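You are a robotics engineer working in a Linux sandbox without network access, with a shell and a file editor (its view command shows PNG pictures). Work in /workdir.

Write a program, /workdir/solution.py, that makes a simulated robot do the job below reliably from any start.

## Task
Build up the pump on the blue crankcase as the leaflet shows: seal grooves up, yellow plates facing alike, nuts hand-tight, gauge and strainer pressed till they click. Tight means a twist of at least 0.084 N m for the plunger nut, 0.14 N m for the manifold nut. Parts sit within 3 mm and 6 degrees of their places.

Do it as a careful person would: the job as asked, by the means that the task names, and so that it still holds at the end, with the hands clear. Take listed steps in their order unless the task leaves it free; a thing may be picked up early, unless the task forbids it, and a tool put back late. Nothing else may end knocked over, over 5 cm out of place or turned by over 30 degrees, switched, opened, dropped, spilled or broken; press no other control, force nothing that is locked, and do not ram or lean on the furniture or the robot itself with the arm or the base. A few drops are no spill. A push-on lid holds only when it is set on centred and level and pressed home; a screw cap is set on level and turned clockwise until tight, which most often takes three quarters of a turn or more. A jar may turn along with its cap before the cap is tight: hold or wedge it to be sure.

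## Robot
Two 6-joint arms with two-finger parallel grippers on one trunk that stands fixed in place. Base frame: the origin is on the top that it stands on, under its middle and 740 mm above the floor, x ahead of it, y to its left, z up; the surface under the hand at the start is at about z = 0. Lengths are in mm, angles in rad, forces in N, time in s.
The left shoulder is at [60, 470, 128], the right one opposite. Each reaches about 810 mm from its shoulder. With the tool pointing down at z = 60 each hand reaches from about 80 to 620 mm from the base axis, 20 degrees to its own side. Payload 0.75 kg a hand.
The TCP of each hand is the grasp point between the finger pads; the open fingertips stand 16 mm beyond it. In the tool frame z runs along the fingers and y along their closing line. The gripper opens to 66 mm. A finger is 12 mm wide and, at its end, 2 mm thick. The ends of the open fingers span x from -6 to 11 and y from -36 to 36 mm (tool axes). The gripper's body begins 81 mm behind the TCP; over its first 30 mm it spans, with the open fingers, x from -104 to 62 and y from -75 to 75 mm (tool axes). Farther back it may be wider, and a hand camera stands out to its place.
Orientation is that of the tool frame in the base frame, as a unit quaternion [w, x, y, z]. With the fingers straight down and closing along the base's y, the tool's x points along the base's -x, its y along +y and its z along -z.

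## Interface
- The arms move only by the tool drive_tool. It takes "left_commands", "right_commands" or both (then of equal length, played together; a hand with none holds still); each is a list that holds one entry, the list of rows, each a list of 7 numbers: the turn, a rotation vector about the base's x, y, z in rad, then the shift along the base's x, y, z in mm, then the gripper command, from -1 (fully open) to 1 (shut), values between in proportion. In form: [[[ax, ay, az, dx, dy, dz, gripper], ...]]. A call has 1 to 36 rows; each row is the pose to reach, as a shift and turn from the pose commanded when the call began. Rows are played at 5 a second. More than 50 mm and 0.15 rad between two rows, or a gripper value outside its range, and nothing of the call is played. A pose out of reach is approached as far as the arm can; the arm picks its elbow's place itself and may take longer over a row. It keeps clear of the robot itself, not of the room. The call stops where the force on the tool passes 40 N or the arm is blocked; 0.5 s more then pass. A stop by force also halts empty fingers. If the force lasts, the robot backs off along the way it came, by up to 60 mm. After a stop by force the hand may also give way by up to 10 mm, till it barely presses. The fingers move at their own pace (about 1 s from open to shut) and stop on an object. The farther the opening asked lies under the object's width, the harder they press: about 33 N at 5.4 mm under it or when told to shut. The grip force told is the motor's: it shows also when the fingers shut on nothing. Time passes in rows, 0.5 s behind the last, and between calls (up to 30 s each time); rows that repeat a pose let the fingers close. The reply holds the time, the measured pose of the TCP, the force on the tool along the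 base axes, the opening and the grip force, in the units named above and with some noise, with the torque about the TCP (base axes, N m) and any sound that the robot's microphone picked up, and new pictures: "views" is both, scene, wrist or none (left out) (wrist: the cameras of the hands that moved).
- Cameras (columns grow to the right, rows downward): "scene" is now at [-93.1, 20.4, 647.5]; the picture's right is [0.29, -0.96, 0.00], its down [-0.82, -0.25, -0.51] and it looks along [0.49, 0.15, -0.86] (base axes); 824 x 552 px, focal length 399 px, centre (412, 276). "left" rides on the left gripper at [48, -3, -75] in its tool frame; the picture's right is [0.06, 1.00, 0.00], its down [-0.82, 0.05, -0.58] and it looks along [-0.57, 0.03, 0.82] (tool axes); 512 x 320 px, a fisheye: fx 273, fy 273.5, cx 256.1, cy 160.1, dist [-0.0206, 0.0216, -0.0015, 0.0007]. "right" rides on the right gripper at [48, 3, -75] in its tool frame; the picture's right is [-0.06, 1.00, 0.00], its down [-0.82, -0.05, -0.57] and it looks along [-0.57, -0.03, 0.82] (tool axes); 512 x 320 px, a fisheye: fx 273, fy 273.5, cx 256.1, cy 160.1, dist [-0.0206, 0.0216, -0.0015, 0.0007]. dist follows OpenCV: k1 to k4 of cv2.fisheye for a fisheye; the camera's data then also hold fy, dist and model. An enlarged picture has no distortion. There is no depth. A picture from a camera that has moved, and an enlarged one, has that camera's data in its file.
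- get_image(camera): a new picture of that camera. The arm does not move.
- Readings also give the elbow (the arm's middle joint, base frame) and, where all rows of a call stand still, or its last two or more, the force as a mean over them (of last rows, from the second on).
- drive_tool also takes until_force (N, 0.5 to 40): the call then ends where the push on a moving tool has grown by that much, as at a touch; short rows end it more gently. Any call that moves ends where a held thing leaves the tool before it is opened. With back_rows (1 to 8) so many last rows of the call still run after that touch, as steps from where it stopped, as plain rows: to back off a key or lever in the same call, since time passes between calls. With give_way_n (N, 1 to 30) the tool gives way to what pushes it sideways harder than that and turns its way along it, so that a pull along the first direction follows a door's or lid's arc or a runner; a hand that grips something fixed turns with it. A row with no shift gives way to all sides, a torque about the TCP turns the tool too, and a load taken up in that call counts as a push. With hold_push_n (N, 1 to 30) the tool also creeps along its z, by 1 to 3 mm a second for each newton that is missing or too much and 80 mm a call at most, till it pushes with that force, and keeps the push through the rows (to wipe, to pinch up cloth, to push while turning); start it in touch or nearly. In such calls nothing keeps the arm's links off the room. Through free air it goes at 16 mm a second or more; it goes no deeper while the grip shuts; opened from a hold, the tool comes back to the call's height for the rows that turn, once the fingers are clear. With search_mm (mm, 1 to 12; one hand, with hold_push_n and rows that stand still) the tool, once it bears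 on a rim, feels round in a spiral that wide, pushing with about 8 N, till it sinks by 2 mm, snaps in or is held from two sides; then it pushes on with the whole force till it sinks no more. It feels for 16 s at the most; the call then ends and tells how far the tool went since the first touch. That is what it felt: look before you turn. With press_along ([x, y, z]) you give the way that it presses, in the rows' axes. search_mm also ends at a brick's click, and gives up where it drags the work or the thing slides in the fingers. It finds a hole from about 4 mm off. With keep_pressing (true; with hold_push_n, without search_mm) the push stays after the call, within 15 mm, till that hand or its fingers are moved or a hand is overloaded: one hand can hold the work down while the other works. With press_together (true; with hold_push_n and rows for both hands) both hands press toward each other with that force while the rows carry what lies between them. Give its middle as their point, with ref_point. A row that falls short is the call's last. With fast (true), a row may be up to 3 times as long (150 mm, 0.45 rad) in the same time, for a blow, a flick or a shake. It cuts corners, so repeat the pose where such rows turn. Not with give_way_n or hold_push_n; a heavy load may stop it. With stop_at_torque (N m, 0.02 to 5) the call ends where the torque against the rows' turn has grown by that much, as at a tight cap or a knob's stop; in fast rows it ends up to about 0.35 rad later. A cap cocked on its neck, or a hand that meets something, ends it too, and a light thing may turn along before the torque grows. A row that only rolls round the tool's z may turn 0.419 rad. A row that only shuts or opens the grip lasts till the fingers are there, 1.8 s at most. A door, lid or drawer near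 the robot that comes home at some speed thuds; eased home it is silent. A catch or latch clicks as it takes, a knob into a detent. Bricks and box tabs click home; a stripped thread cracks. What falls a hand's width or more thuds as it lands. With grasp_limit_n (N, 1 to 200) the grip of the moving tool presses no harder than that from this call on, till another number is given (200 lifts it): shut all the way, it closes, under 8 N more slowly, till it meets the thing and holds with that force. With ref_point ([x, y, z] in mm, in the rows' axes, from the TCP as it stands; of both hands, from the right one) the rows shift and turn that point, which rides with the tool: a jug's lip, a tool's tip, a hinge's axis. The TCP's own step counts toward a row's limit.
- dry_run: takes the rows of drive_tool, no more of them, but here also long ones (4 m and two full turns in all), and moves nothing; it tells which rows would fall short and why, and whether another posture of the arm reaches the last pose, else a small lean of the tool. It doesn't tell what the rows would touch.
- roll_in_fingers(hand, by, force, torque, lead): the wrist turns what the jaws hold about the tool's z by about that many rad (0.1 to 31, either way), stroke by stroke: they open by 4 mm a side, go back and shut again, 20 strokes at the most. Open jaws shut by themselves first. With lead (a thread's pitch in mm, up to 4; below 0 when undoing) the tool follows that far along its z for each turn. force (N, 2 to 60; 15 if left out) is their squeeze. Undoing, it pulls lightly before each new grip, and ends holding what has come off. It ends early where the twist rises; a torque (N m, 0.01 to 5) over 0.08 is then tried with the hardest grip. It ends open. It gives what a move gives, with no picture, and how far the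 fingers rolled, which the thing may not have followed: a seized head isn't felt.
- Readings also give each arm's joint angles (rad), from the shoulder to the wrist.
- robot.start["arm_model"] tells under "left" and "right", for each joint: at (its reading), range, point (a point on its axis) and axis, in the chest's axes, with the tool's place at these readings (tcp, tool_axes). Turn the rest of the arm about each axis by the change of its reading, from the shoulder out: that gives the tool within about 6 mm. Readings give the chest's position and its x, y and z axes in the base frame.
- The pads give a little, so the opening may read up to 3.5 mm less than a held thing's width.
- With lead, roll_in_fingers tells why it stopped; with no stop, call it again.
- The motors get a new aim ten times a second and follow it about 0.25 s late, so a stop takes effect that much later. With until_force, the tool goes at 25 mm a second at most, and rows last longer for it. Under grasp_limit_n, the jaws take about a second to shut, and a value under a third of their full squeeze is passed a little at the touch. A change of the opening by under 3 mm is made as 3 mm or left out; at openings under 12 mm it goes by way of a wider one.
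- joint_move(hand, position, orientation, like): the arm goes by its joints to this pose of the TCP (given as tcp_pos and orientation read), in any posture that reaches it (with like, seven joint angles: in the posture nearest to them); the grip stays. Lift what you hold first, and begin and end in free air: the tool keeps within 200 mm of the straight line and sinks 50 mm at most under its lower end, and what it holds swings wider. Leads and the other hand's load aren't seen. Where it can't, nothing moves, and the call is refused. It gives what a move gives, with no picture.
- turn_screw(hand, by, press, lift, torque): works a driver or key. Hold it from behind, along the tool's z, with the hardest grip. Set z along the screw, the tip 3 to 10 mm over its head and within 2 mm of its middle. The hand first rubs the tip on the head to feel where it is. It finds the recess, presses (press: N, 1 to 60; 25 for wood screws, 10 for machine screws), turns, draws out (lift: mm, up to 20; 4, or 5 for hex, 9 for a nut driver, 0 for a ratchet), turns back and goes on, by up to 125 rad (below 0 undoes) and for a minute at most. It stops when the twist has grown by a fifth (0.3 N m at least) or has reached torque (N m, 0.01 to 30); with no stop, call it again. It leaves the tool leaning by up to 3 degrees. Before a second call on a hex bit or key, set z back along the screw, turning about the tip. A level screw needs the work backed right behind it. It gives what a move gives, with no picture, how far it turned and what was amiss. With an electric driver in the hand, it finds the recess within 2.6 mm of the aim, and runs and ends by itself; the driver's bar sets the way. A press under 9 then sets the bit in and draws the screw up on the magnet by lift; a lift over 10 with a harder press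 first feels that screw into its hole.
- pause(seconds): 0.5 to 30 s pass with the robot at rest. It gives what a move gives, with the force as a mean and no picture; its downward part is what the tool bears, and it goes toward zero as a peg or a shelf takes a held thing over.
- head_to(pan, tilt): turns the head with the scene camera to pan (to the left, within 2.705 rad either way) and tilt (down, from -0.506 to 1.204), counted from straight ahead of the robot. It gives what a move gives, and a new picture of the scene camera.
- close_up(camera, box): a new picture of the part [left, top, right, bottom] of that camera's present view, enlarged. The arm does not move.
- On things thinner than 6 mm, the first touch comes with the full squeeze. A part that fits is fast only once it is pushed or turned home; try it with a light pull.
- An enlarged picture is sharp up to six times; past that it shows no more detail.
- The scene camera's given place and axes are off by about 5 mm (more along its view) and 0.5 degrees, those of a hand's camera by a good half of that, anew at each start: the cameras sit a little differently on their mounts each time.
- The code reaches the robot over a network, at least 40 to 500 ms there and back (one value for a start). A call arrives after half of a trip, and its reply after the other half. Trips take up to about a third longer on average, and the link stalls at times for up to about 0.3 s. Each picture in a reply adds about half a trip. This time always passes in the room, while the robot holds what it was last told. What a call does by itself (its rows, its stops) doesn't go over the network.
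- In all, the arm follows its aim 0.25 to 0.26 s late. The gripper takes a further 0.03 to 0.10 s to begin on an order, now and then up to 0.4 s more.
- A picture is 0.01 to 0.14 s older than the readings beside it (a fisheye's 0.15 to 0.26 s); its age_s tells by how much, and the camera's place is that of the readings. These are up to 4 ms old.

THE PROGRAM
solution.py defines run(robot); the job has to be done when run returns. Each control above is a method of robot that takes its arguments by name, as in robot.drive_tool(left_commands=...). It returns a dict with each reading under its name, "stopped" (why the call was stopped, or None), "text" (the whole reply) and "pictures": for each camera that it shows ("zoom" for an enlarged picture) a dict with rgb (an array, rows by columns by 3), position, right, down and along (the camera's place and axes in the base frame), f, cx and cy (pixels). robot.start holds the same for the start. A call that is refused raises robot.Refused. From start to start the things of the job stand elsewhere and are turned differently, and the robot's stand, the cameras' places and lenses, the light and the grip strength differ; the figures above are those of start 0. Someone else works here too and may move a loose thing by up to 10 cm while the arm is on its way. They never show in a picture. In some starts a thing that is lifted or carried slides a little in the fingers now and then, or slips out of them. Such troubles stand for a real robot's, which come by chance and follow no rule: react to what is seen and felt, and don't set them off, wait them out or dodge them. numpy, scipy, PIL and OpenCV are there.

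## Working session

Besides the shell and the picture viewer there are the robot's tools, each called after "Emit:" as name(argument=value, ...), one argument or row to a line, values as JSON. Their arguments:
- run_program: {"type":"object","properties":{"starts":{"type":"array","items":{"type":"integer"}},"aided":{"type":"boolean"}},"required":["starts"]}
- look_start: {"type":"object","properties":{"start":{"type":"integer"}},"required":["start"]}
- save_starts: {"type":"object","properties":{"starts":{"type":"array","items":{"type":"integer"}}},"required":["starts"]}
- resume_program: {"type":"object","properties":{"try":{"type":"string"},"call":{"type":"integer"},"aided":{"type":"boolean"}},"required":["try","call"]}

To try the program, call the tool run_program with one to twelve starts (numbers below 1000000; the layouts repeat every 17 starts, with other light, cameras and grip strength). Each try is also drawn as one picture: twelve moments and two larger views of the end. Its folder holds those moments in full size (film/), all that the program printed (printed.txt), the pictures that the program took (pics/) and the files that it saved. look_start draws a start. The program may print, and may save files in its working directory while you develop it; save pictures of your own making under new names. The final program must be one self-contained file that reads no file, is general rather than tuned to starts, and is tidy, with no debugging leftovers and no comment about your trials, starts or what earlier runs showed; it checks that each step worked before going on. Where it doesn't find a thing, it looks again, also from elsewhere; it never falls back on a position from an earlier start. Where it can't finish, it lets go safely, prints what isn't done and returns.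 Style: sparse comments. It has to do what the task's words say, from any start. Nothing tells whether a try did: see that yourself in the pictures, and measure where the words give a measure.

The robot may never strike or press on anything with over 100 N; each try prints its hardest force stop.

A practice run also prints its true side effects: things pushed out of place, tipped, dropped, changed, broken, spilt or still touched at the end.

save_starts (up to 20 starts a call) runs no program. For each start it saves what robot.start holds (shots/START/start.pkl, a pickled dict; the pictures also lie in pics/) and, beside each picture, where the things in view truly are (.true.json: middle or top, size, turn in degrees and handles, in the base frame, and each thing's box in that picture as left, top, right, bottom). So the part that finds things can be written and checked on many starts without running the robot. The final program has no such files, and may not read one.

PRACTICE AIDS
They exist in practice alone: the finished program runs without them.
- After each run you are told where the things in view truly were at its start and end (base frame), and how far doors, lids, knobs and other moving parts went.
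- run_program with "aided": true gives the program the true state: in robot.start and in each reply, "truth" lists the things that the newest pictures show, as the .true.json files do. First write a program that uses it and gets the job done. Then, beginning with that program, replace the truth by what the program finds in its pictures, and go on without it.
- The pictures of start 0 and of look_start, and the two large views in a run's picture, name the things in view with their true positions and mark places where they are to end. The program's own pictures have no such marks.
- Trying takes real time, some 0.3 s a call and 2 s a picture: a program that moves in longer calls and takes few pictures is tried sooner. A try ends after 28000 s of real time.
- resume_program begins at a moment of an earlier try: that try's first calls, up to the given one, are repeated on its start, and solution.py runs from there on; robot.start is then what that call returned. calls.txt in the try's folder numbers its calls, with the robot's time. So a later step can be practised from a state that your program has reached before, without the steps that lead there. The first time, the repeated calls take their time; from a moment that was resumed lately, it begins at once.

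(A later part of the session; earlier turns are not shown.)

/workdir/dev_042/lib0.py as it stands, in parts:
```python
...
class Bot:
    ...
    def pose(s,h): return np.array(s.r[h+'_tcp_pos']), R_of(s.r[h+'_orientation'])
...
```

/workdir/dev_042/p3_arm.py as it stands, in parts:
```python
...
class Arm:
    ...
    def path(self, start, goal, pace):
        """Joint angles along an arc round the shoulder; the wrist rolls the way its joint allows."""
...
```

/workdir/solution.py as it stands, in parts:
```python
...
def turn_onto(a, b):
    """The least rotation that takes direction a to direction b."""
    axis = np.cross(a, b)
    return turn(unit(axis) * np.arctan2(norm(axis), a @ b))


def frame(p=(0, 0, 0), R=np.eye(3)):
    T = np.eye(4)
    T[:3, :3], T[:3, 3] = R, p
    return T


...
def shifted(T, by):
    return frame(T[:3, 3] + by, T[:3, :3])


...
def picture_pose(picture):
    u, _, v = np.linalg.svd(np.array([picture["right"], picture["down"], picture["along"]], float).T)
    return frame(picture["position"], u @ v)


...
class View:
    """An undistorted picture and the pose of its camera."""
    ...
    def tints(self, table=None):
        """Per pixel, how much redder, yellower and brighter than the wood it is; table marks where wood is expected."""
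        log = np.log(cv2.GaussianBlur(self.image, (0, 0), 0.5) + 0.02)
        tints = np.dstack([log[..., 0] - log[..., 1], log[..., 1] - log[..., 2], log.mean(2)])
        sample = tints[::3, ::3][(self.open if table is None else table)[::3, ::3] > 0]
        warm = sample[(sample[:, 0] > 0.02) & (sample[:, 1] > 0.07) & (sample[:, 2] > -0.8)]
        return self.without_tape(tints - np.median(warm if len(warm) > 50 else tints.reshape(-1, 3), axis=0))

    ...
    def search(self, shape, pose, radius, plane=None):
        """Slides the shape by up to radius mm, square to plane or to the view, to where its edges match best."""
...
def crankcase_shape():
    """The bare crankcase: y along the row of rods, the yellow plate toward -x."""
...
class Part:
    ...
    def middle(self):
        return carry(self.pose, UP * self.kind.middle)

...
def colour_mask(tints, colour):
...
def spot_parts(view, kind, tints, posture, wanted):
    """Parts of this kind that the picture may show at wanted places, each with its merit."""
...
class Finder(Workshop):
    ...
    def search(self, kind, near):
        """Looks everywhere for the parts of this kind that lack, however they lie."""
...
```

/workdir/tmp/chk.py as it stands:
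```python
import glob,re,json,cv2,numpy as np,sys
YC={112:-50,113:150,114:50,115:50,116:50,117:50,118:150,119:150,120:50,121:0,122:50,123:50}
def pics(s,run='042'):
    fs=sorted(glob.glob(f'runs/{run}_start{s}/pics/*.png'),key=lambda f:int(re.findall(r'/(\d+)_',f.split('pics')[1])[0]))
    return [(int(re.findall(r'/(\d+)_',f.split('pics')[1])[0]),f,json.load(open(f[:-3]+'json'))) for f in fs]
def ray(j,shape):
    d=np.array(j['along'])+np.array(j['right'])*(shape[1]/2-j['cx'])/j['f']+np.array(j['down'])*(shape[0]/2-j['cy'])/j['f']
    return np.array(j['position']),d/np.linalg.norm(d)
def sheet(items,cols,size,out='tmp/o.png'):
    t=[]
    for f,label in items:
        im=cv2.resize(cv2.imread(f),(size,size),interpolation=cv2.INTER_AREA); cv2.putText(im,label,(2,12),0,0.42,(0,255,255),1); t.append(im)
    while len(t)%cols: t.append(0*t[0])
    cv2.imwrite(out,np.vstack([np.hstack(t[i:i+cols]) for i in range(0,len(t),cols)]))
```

View /workdir/tmp/cc_a.png

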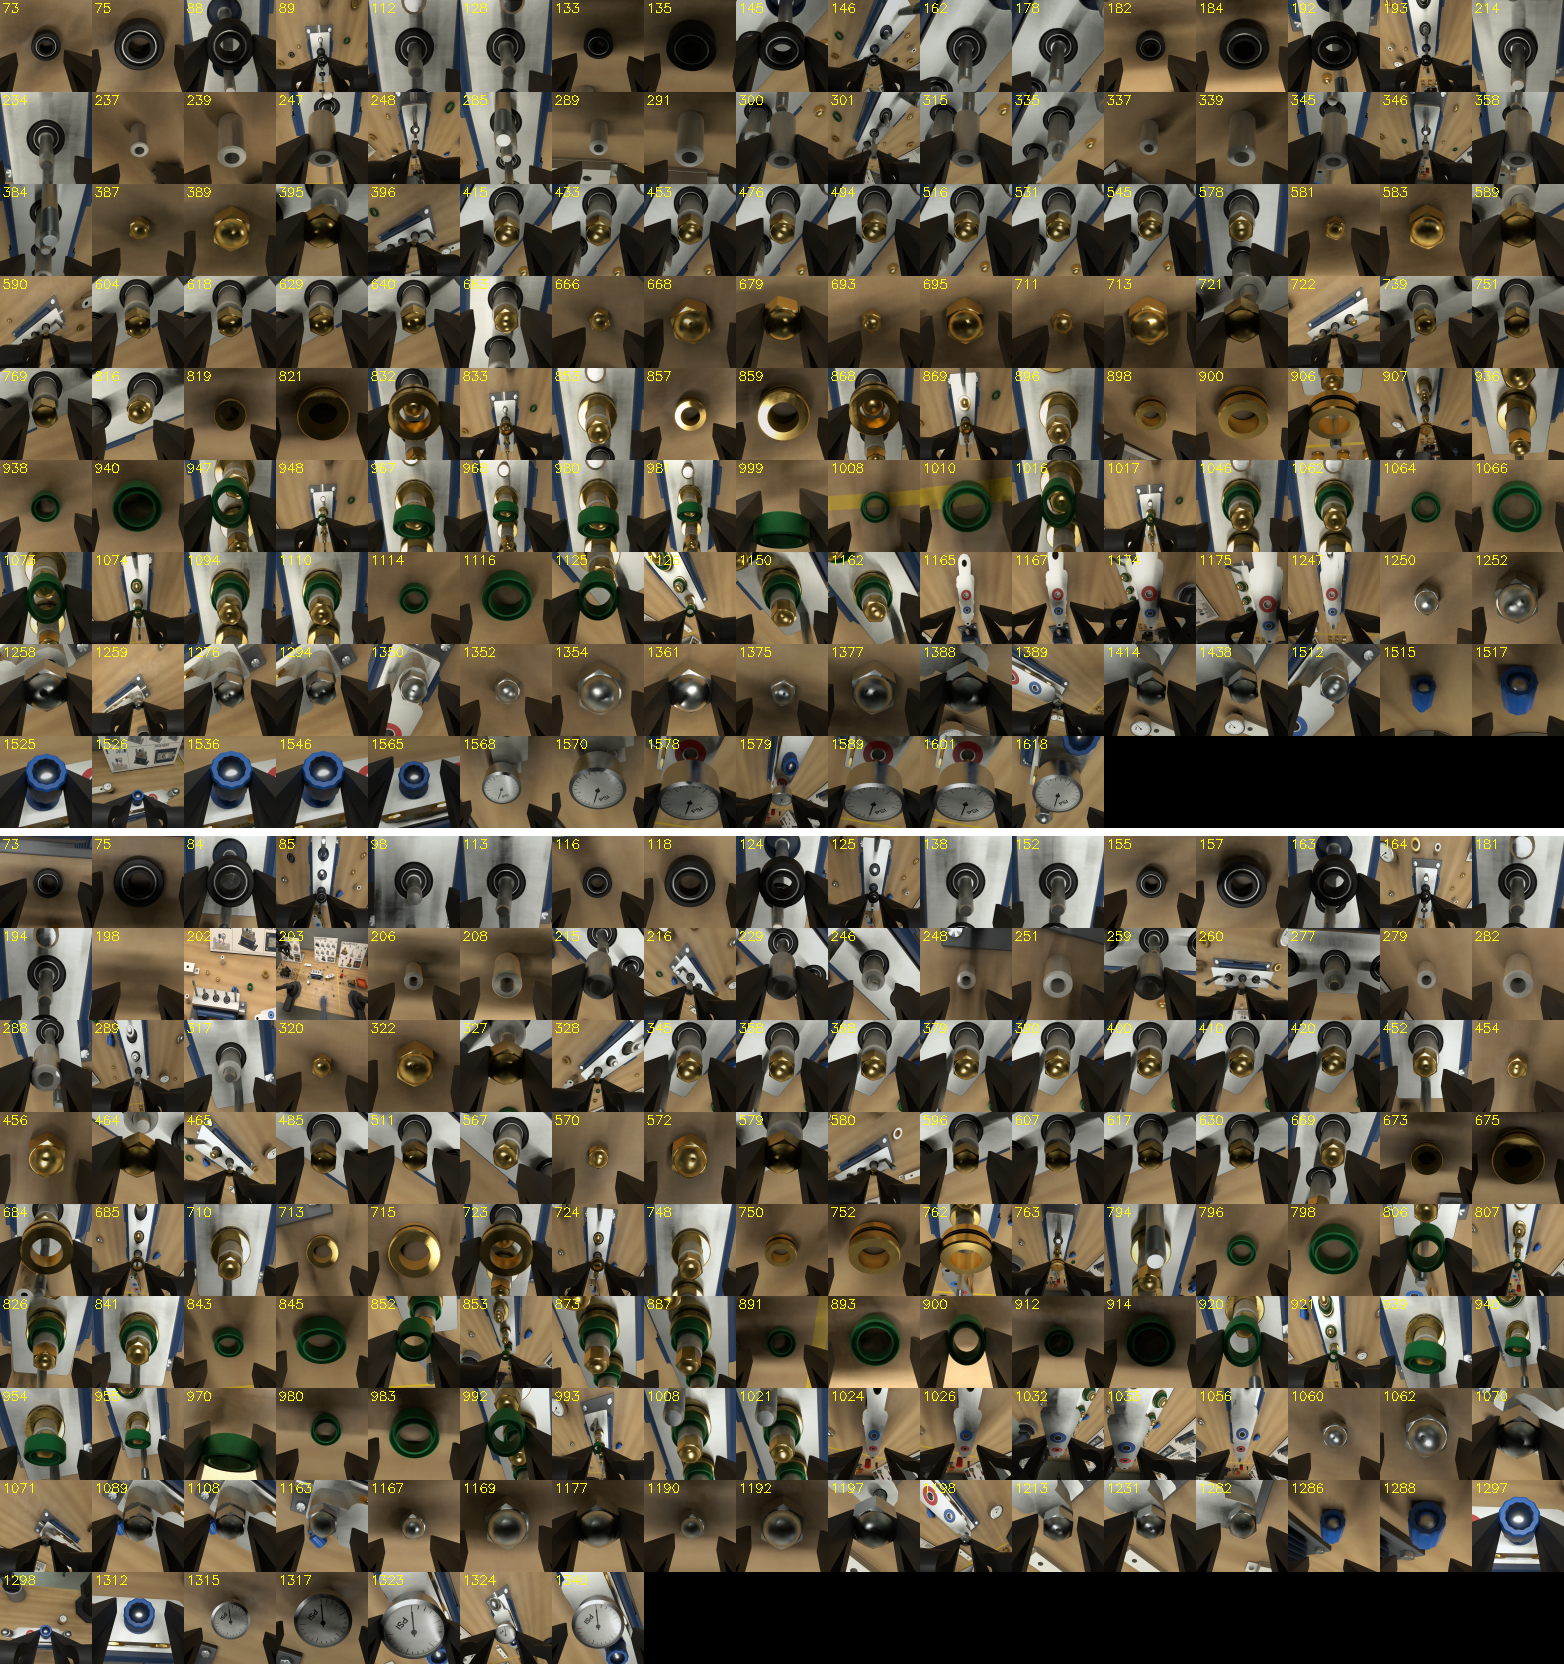

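View /workdir/tmp/cc_b.png

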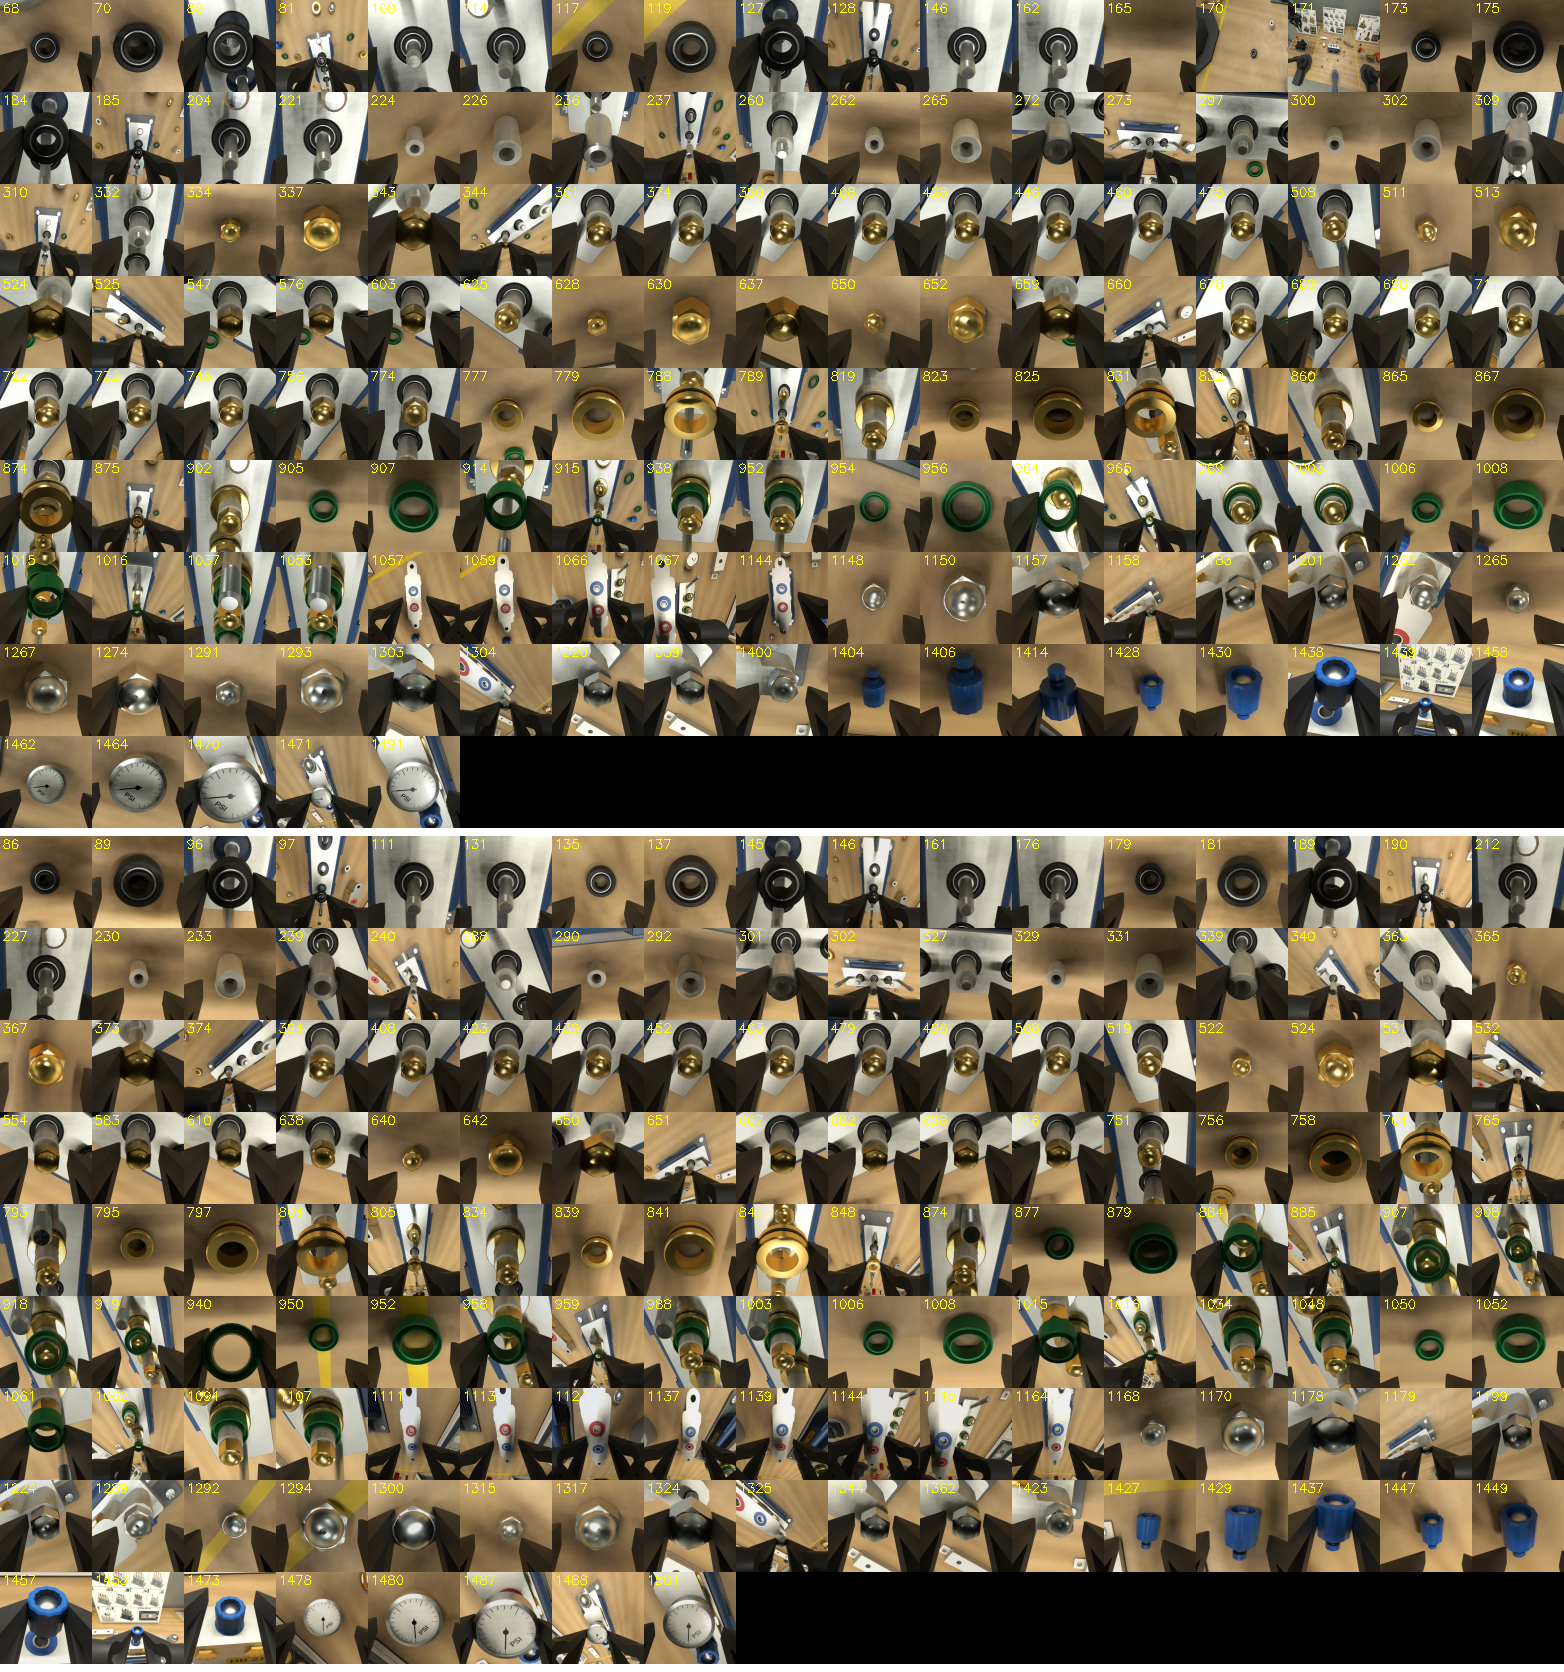

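View /workdir/tmp/cc_c.png

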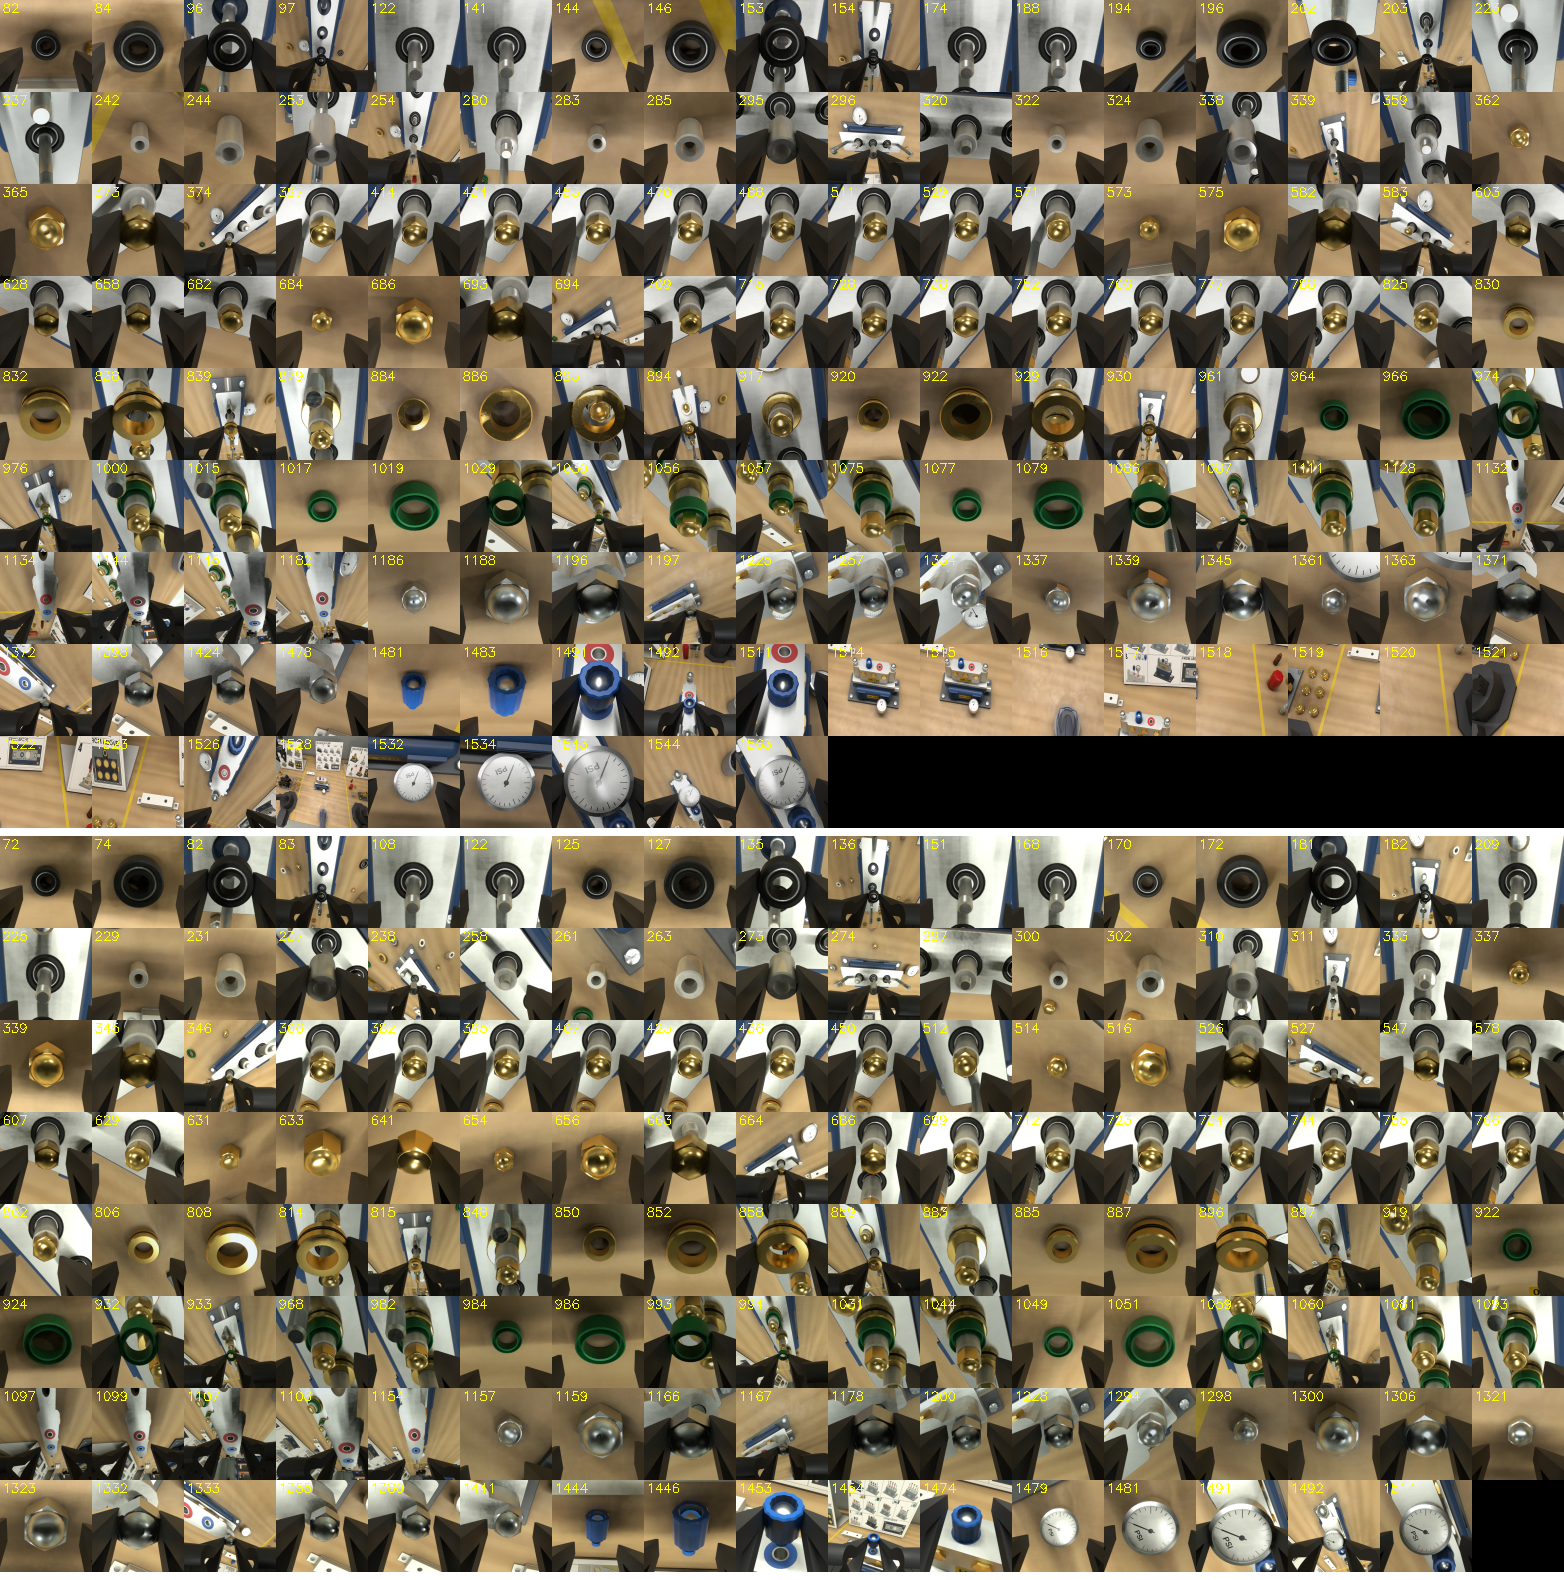

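View /workdir/tmp/cc_d.png

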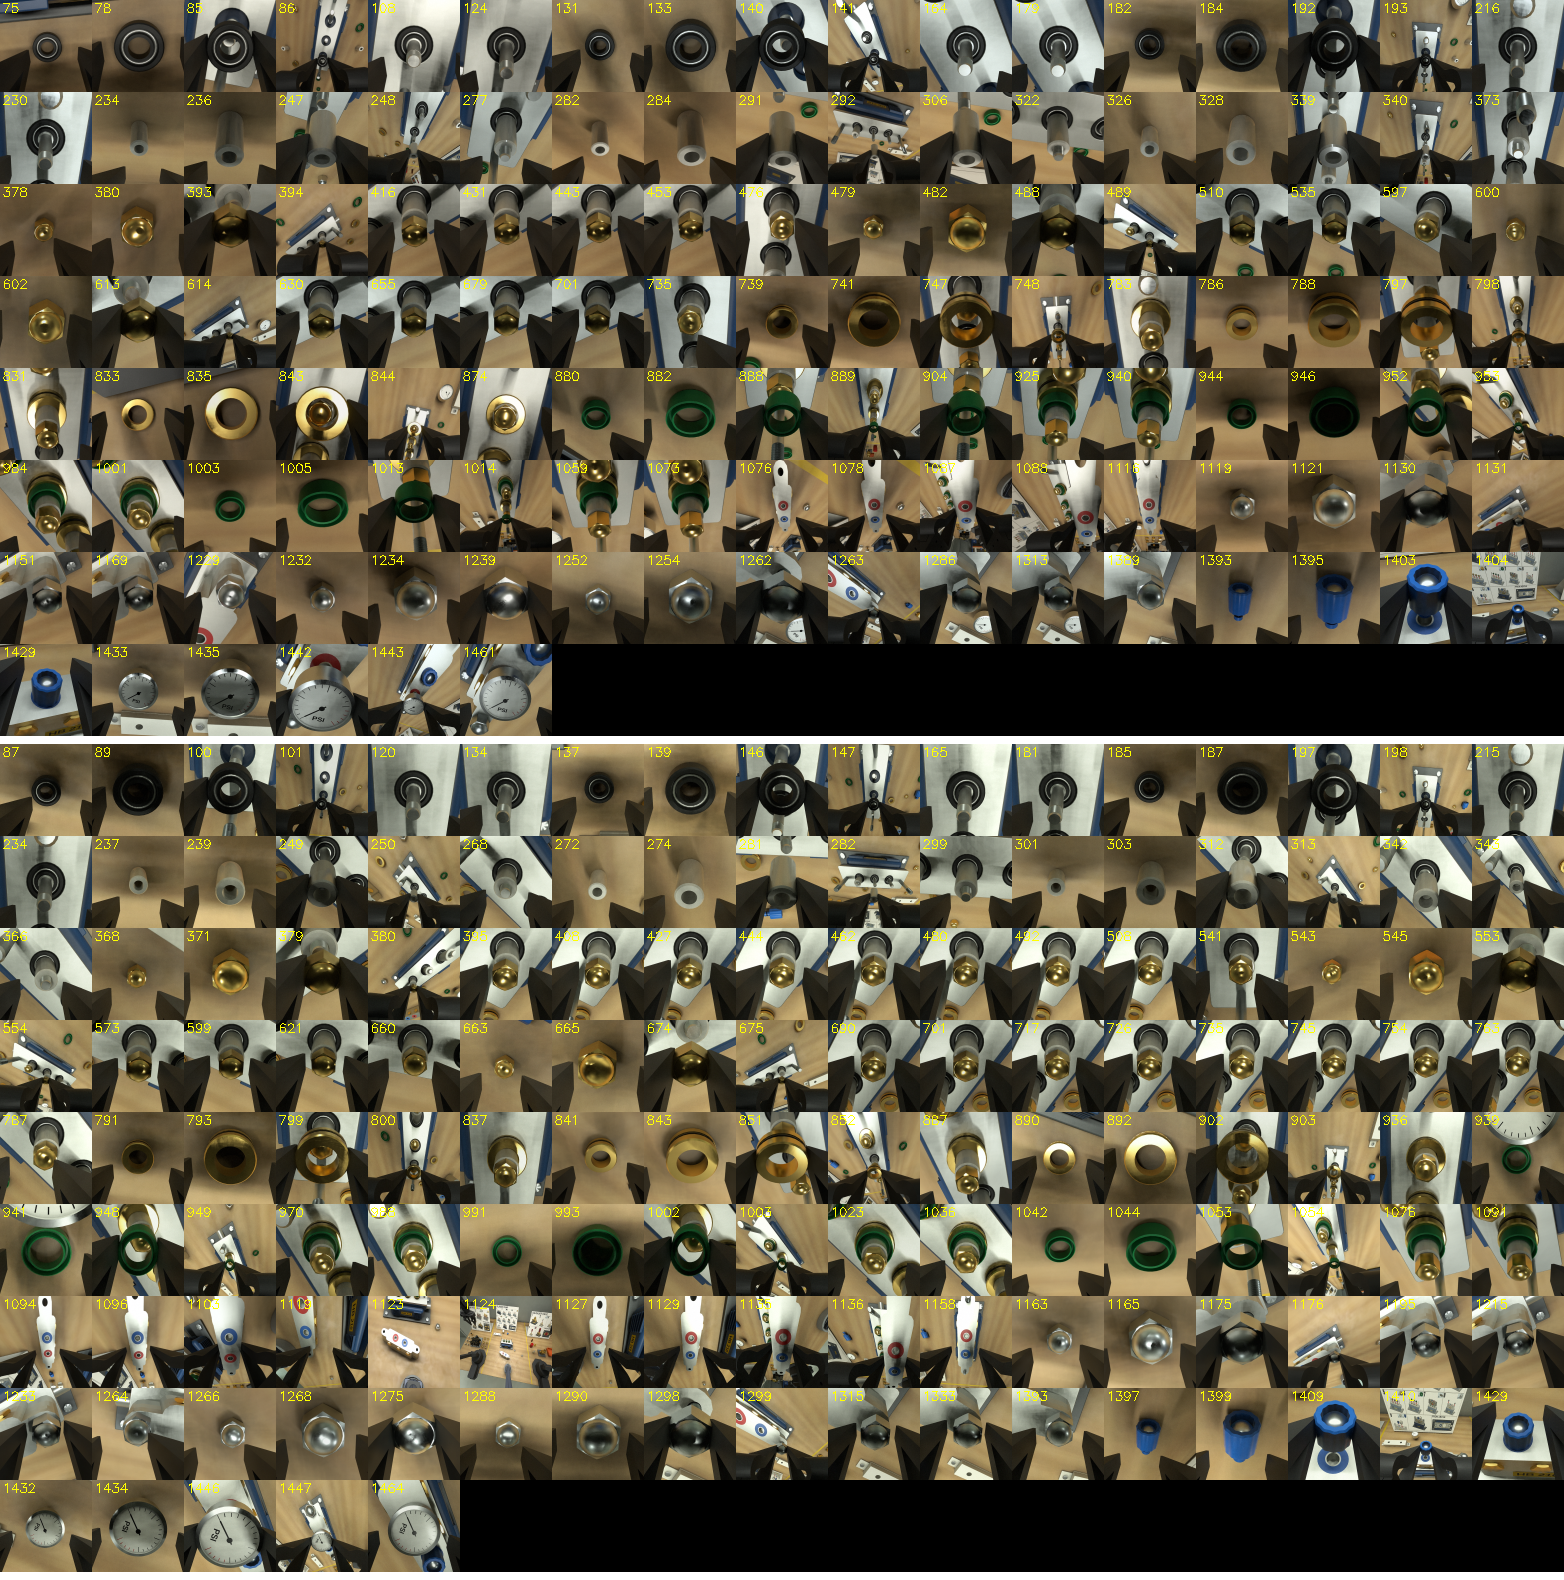

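View /workdir/tmp/cc_e.png

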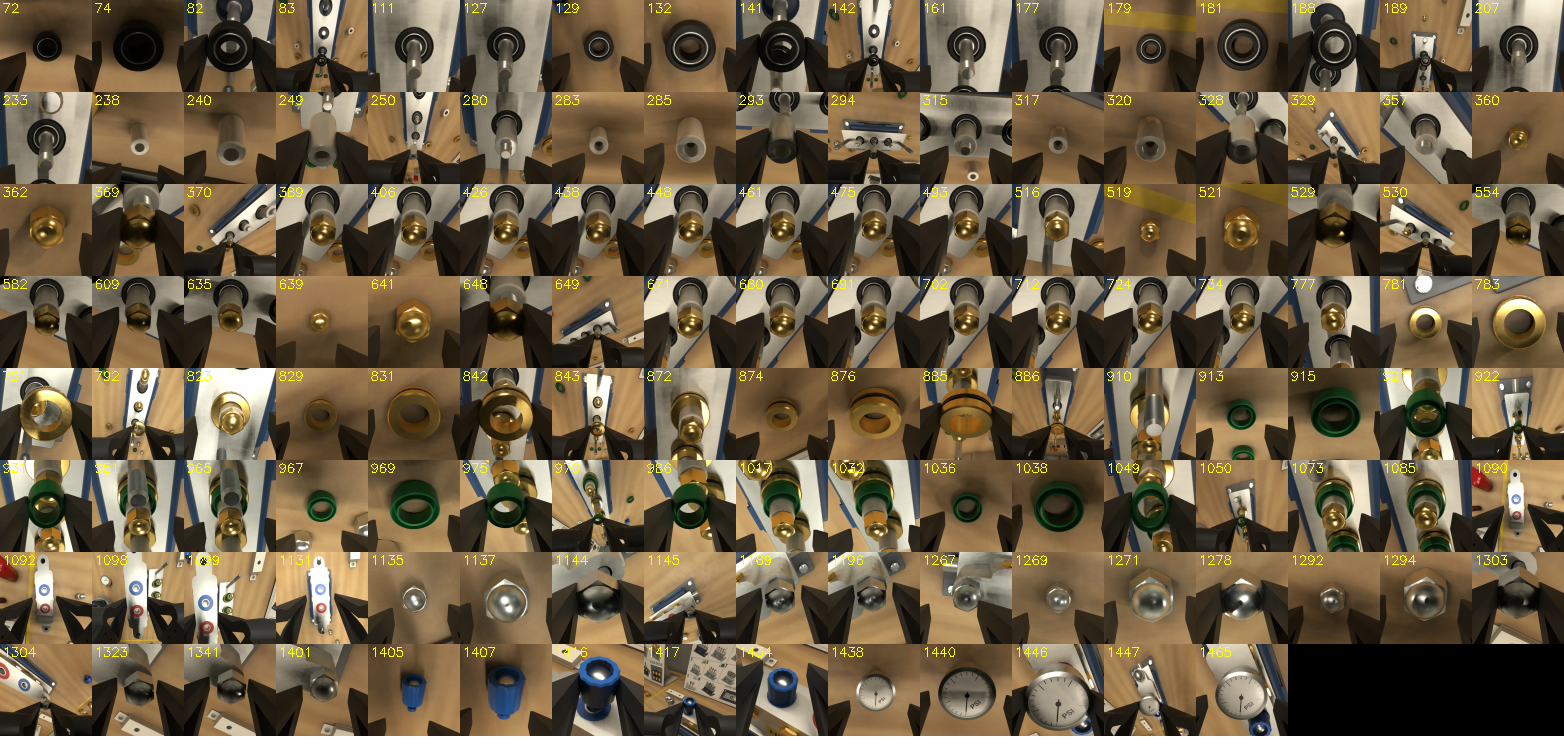

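```bash
cd /workdir && python - <<'E'
import sys; sys.path.insert(0,'tmp')
from chk import *
N={112:(1062,1110,1162),113:(841,887,1021),114:(952,1003,1053),115:(960,1102,1181),116:(1003,1048,1107),117:(1015,1075,1128),118:(984,1024,1071),119:(901,951,1001),120:(982,1044,1093),121:(940,1001,1073),122:(988,1036,1091),123:(965,1032,1085)}
t=[]
for s,ns in N.items():
    P=pics(s)
    for n in ns:
        m,f,j=min(P,key=lambda p:abs(p[0]-n)); im=cv2.imread(f); h=im.shape[0]; im=im[int(.12*h):int(.78*h),int(.17*h):int(.83*h)]
        im=np.uint8(255*(cv2.resize(im,(170,170),interpolation=cv2.INTER_AREA)/255.)**0.6); cv2.putText(im,f'{s}:{m}',(2,12),0,0.42,(0,0,255),1); t.append(im)
cv2.imwrite('tmp/o.png',np.vstack([np.hstack(t[i:i+9]) for i in range(0,36,9)]))
E
python - <<'E'
import glob,re
for d in sorted(glob.glob('/workdir/runs/037_*')):
    out=[];feel=[];last=None
    for l in open(d+'/say.txt'):
        w=l.split()
        if not w: continue
        if w[0]=='feel': feel.append((float(w[2]),float(w[-1])))
        if w[0]=='stroke': last='T' if 'tight' in l else 'S' if 'tool' in l else '-'
        if w[0]=='DONE' and 'nut' in l:
            out.append('%s%.2f'%(last,max(a-b for a,b in feel[-12:]))); feel=[]
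    print(d[-3:],*out)
E
```

```text
100 T0.23 S0.18 T0.30 T0.29 T0.31
101 T0.23 T0.23 T0.23 T0.29 T0.31
102 T0.22 T0.30
103 T0.30 T0.23 T0.20 T0.33 T0.26
104 S0.17 T0.21 T0.23 T0.32 T0.37
105 T0.30 T0.25 T0.20 T0.32 T0.41
106 T0.24 T0.20 T0.24 T0.27 T0.36
107 T0.21 T0.20 T0.23 T0.31 T0.39
108 T0.25 T0.22 T0.24 T0.26 T0.27
109 T0.22 S0.19 T0.23
110 T0.29 T0.21 T0.32 T0.30 T0.50
111 T0.23 T0.23 T0.22 T0.39 T0.35
```

View /workdir/tmp/o.png

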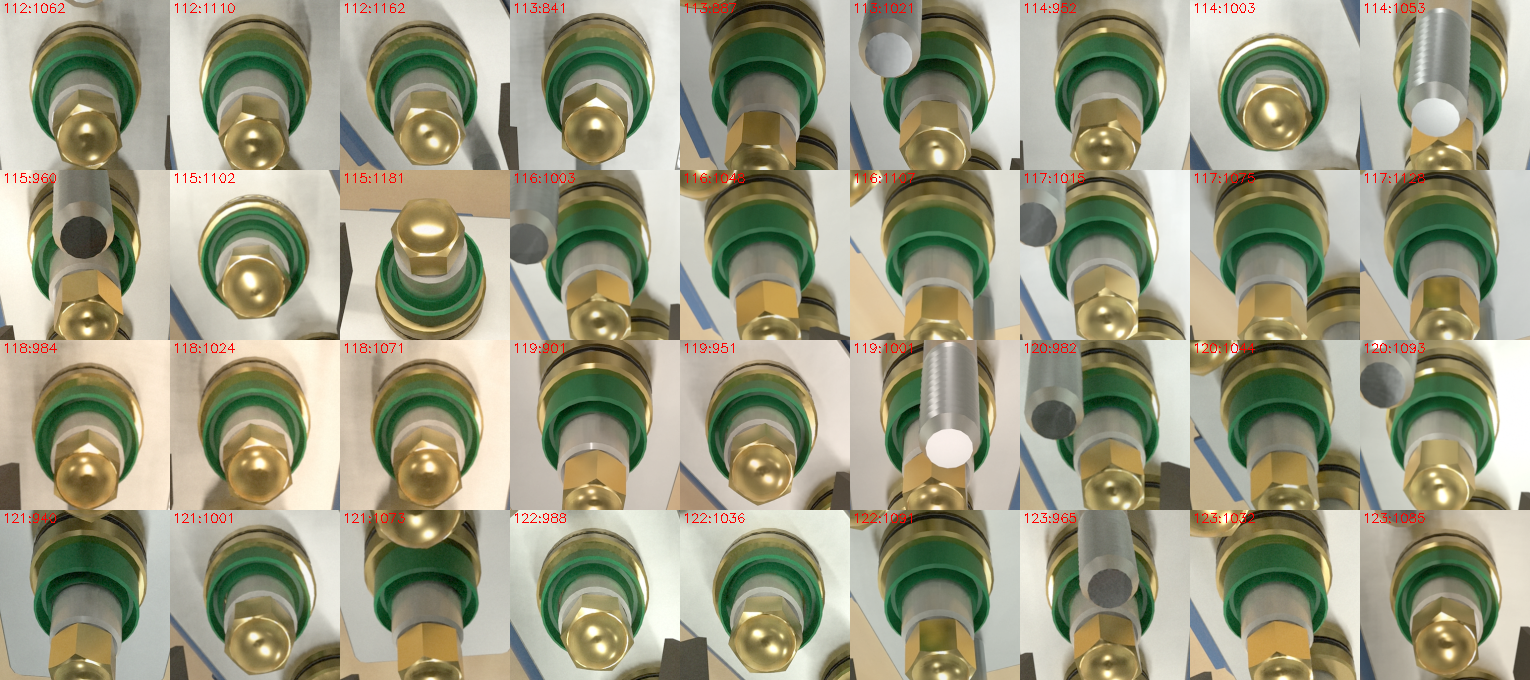

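```bash
cd /workdir; sed -n 1,40p dev/off.py; cat > tmp/g118.py <<'E'
import sys; sys.path.insert(0,'tmp'); sys.path.insert(0,'.')
from chk import *
import solution as S
def load(s,n):
    m,f,j=[p for p in pics(s) if p[0]==n][0]; j=dict(j); j['rgb']=cv2.imread(f)[...,::-1]; return j
P=pics(118); print([(p[0],p[1].split('_')[-1]) for p in P[:8]])
j=load(118,[p[0] for p in P if 'zoom' in p[1]][0]); view=S.View(j); shape=S.crankcase_shape()
fit=view.fit(shape,view.search(shape,S.frame((275,150,0)),60),(8,8,5,.007,.007,.1),reaches=(12,8,5,3,2)); print(fit.share,fit.pose[:3,3])
C=S.frame(view.eye,S.turn_onto(fit.pose[:3,2],S.UP))@S.frame(-view.eye); C=S.shifted(C,-S.UP*(C@fit.pose)[2,3])
t=[]
for n in (1449,1450,1451,1510,1512,1571,1573):
    j=load(118,n); v=S.View(j,C@S.picture_pose(j)); tints=v.tints()
    for posture in (1,0,-1):
        f=S.spot_parts(v,S.GAUGE,tints,posture,lambda p:True); f.sort(key=lambda p:-p.merit)
        print(n,posture,[(p.middle[:2].round().tolist(),round(p.merit,2)) for p in f[:3]])
    t.append(cv2.resize(np.hstack([j['rgb'][...,::-1],np.dstack([np.uint8(S.colour_mask(tints,'chrome'))*255]*3)]),(1200,400)))
cv2.imwrite('tmp/o.png',np.vstack(t[:2]))
E
OMP_NUM_THREADS=1 python tmp/g118.py
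```

```text
# offline helpers: exec this to get the solution's namespace
import os,pickle,json,glob,sys,time
for _f in ('p1_core','p2_parts','p3_arm','p4_bench','p4b_spot','p5_job','p6_handle','p7_run','p8_main'):
    if os.path.exists(f'/workdir/dev/{_f}.py'): exec(compile(open(f'/workdir/dev/{_f}.py').read(),_f,'exec'))
def say(*a): pass
def keep(*a,**k): pass
def clock(): return ''
def probe_nut(*a): pass
np.set_printoptions(precision=2,suppress=True,linewidth=200)
def draw(view,items,k=1,text=None):
    im=cv2.resize(view.rgb[:,:,::-1],None,fx=k,fy=k,interpolation=cv2.INTER_CUBIC)
    for shape,pose,col in items:
        _,uv,_=view.trace(shape,pose)
        if not len(uv): continue
        for p,s in zip(uv,view.shows(uv)):
            if np.abs(p).max()<5000: cv2.circle(im,(int((p[0]+.5)*k*16-8),int((p[1]+.5)*k*16-8)),12,col if s else (128,128,128),-1,cv2.LINE_AA,4)
    if text: cv2.putText(im,text,(3,14),0,.5,(0,255,255),1)
    return im
def sheet(ims,cols,H=None,out='/workdir/tmp/o.png'):
    H=H or ims[0].shape[0]
    ims=[cv2.resize(i,(int(i.shape[1]*H/i.shape[0]),H),interpolation=cv2.INTER_AREA) for i in ims]
    rows=[np.hstack(ims[k:k+cols]) for k in range(0,len(ims),cols)]; W=max(r.shape[1] for r in rows)
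    cv2.imwrite(out,np.vstack([np.pad(r,((0,0),(0,W-r.shape[1]),(0,0))) for r in rows]))
def loadpic(f):
    p=json.load(open(f+'.json')); p['rgb']=cv2.imread(f+'.png')[:,:,::-1].copy(); return p
def loadlog(run):
    L=[]
    with open(f'/workdir/runs/{run}/log.pkl','rb') as f:
        while True:
            try: x=pickle.load(f)
            except Exception: break
            L+=x if isinstance(x,list) else [x]
    return L
def view_of(l):
    v=View(dict(rgb=cv2.imdecode(l['jpg'],1),f=l['f'],cx=l['centre'][0]+.5,cy=l['centre'][1]+.5),l['pose']); v.q,v.tool=l['q'],l['tool']; return v
class FakeRobot:
    def __init__(s,start=0): s.start=pickle.load(open(f'/workdir/shots/{start}/start.pkl','rb'))
def truth(s): return json.load(open(f'/workdir/shots/{s%17}/pics/000_scene.true.json'))['things']
def all_edges(shape,eye):
    h=shape.hides; shape.hides=lambda p,e,slack=.25: np.zeros(len(p),bool)
[(0, 'scene.png'), (0, 'left.png'), (0, 'right.png'), (3, 'scene.png'), (4, 'scene.png'), (5, 'zoom.png'), (6, 'scene.png'), (7, 'zoom.png')]
0.9810799360275269 [271.13104201 157.1742656   -2.39674287]
1449 1 [([279.0, 245.0], np.float64(0.18)), ([333.0, 244.0], np.float64(-0.02))]
1449 0 [([163.0, 353.0], np.float64(0.41)), ([162.0, 360.0], np.float64(0.4)), ([162.0, 358.0], np.float64(0.39))]
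1449 -1 [([168.0, 362.0], np.float64(0.43)), ([168.0, 362.0], np.float64(0.43)), ([243.0, 569.0], np.float64(0.27))]
1450 1 [([392.0, 402.0], np.float64(0.11)), ([286.0, 627.0], np.float64(0.1)), ([290.0, 635.0], np.float64(0.08))]
1450 0 [([169.0, 362.0], np.float64(0.36)), ([169.0, 362.0], np.float64(0.35)), ([164.0, 357.0], np.float64(0.32))]
1450 -1 [([168.0, 362.0], np.float64(0.41)), ([168.0, 363.0], np.float64(0.35)), ([408.0, 409.0], np.float64(-0.05))]
1451 1 []
1451 0 [([164.0, 357.0], np.float64(0.35)), ([170.0, 361.0], np.float64(0.33)), ([172.0, 352.0], np.float64(0.29))]
1451 -1 [([168.0, 363.0], np.float64(0.42)), ([168.0, 363.0], np.float64(0.41)), ([181.0, 566.0], np.float64(-0.02))]
1510 1 [([392.0, 402.0], np.float64(0.12)), ([286.0, 627.0], np.float64(0.1)), ([290.0, 635.0], np.float64(0.07))]
1510 0 [([169.0, 362.0], np.float64(0.33)), ([169.0, 363.0], np.float64(0.33)), ([164.0, 357.0], np.float64(0.32))]
1510 -1 [([168.0, 362.0], np.float64(0.39)), ([168.0, 363.0], np.float64(0.35)), ([408.0, 409.0], np.float64(-0.02))]
1512 1 []
1512 0 [([164.0, 358.0], np.float64(0.86)), ([169.0, 362.0], np.float64(0.39)), ([166.0, 357.0], np.float64(0.36))]
1512 -1 [([168.0, 362.0], np.float64(0.43)), ([168.0, 363.0], np.float64(0.41)), ([181.0, 566.0], np.float64(0.01))]
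1571 1 [([392.0, 402.0], np.float64(0.11)), ([286.0, 627.0], np.float64(0.1)), ([290.0, 635.0], np.float64(0.07))]
1571 0 [([169.0, 362.0], np.float64(0.37)), ([169.0, 363.0], np.float64(0.33)), ([164.0, 358.0], np.float64(0.31))]
1571 -1 [([168.0, 362.0], np.float64(0.4)), ([168.0, 363.0], np.float64(0.37)), ([408.0, 409.0], np.float64(-0.02))]
1573 1 []
1573 0 [([164.0, 358.0], np.float64(0.84)), ([169.0, 363.0], np.float64(0.4)), ([163.0, 356.0], np.float64(0.36))]
1573 -1 [([168.0, 363.0], np.float64(0.39)), ([168.0, 363.0], np.float64(0.38)), ([181.0, 566.0], np.float64(-0.01))]
```

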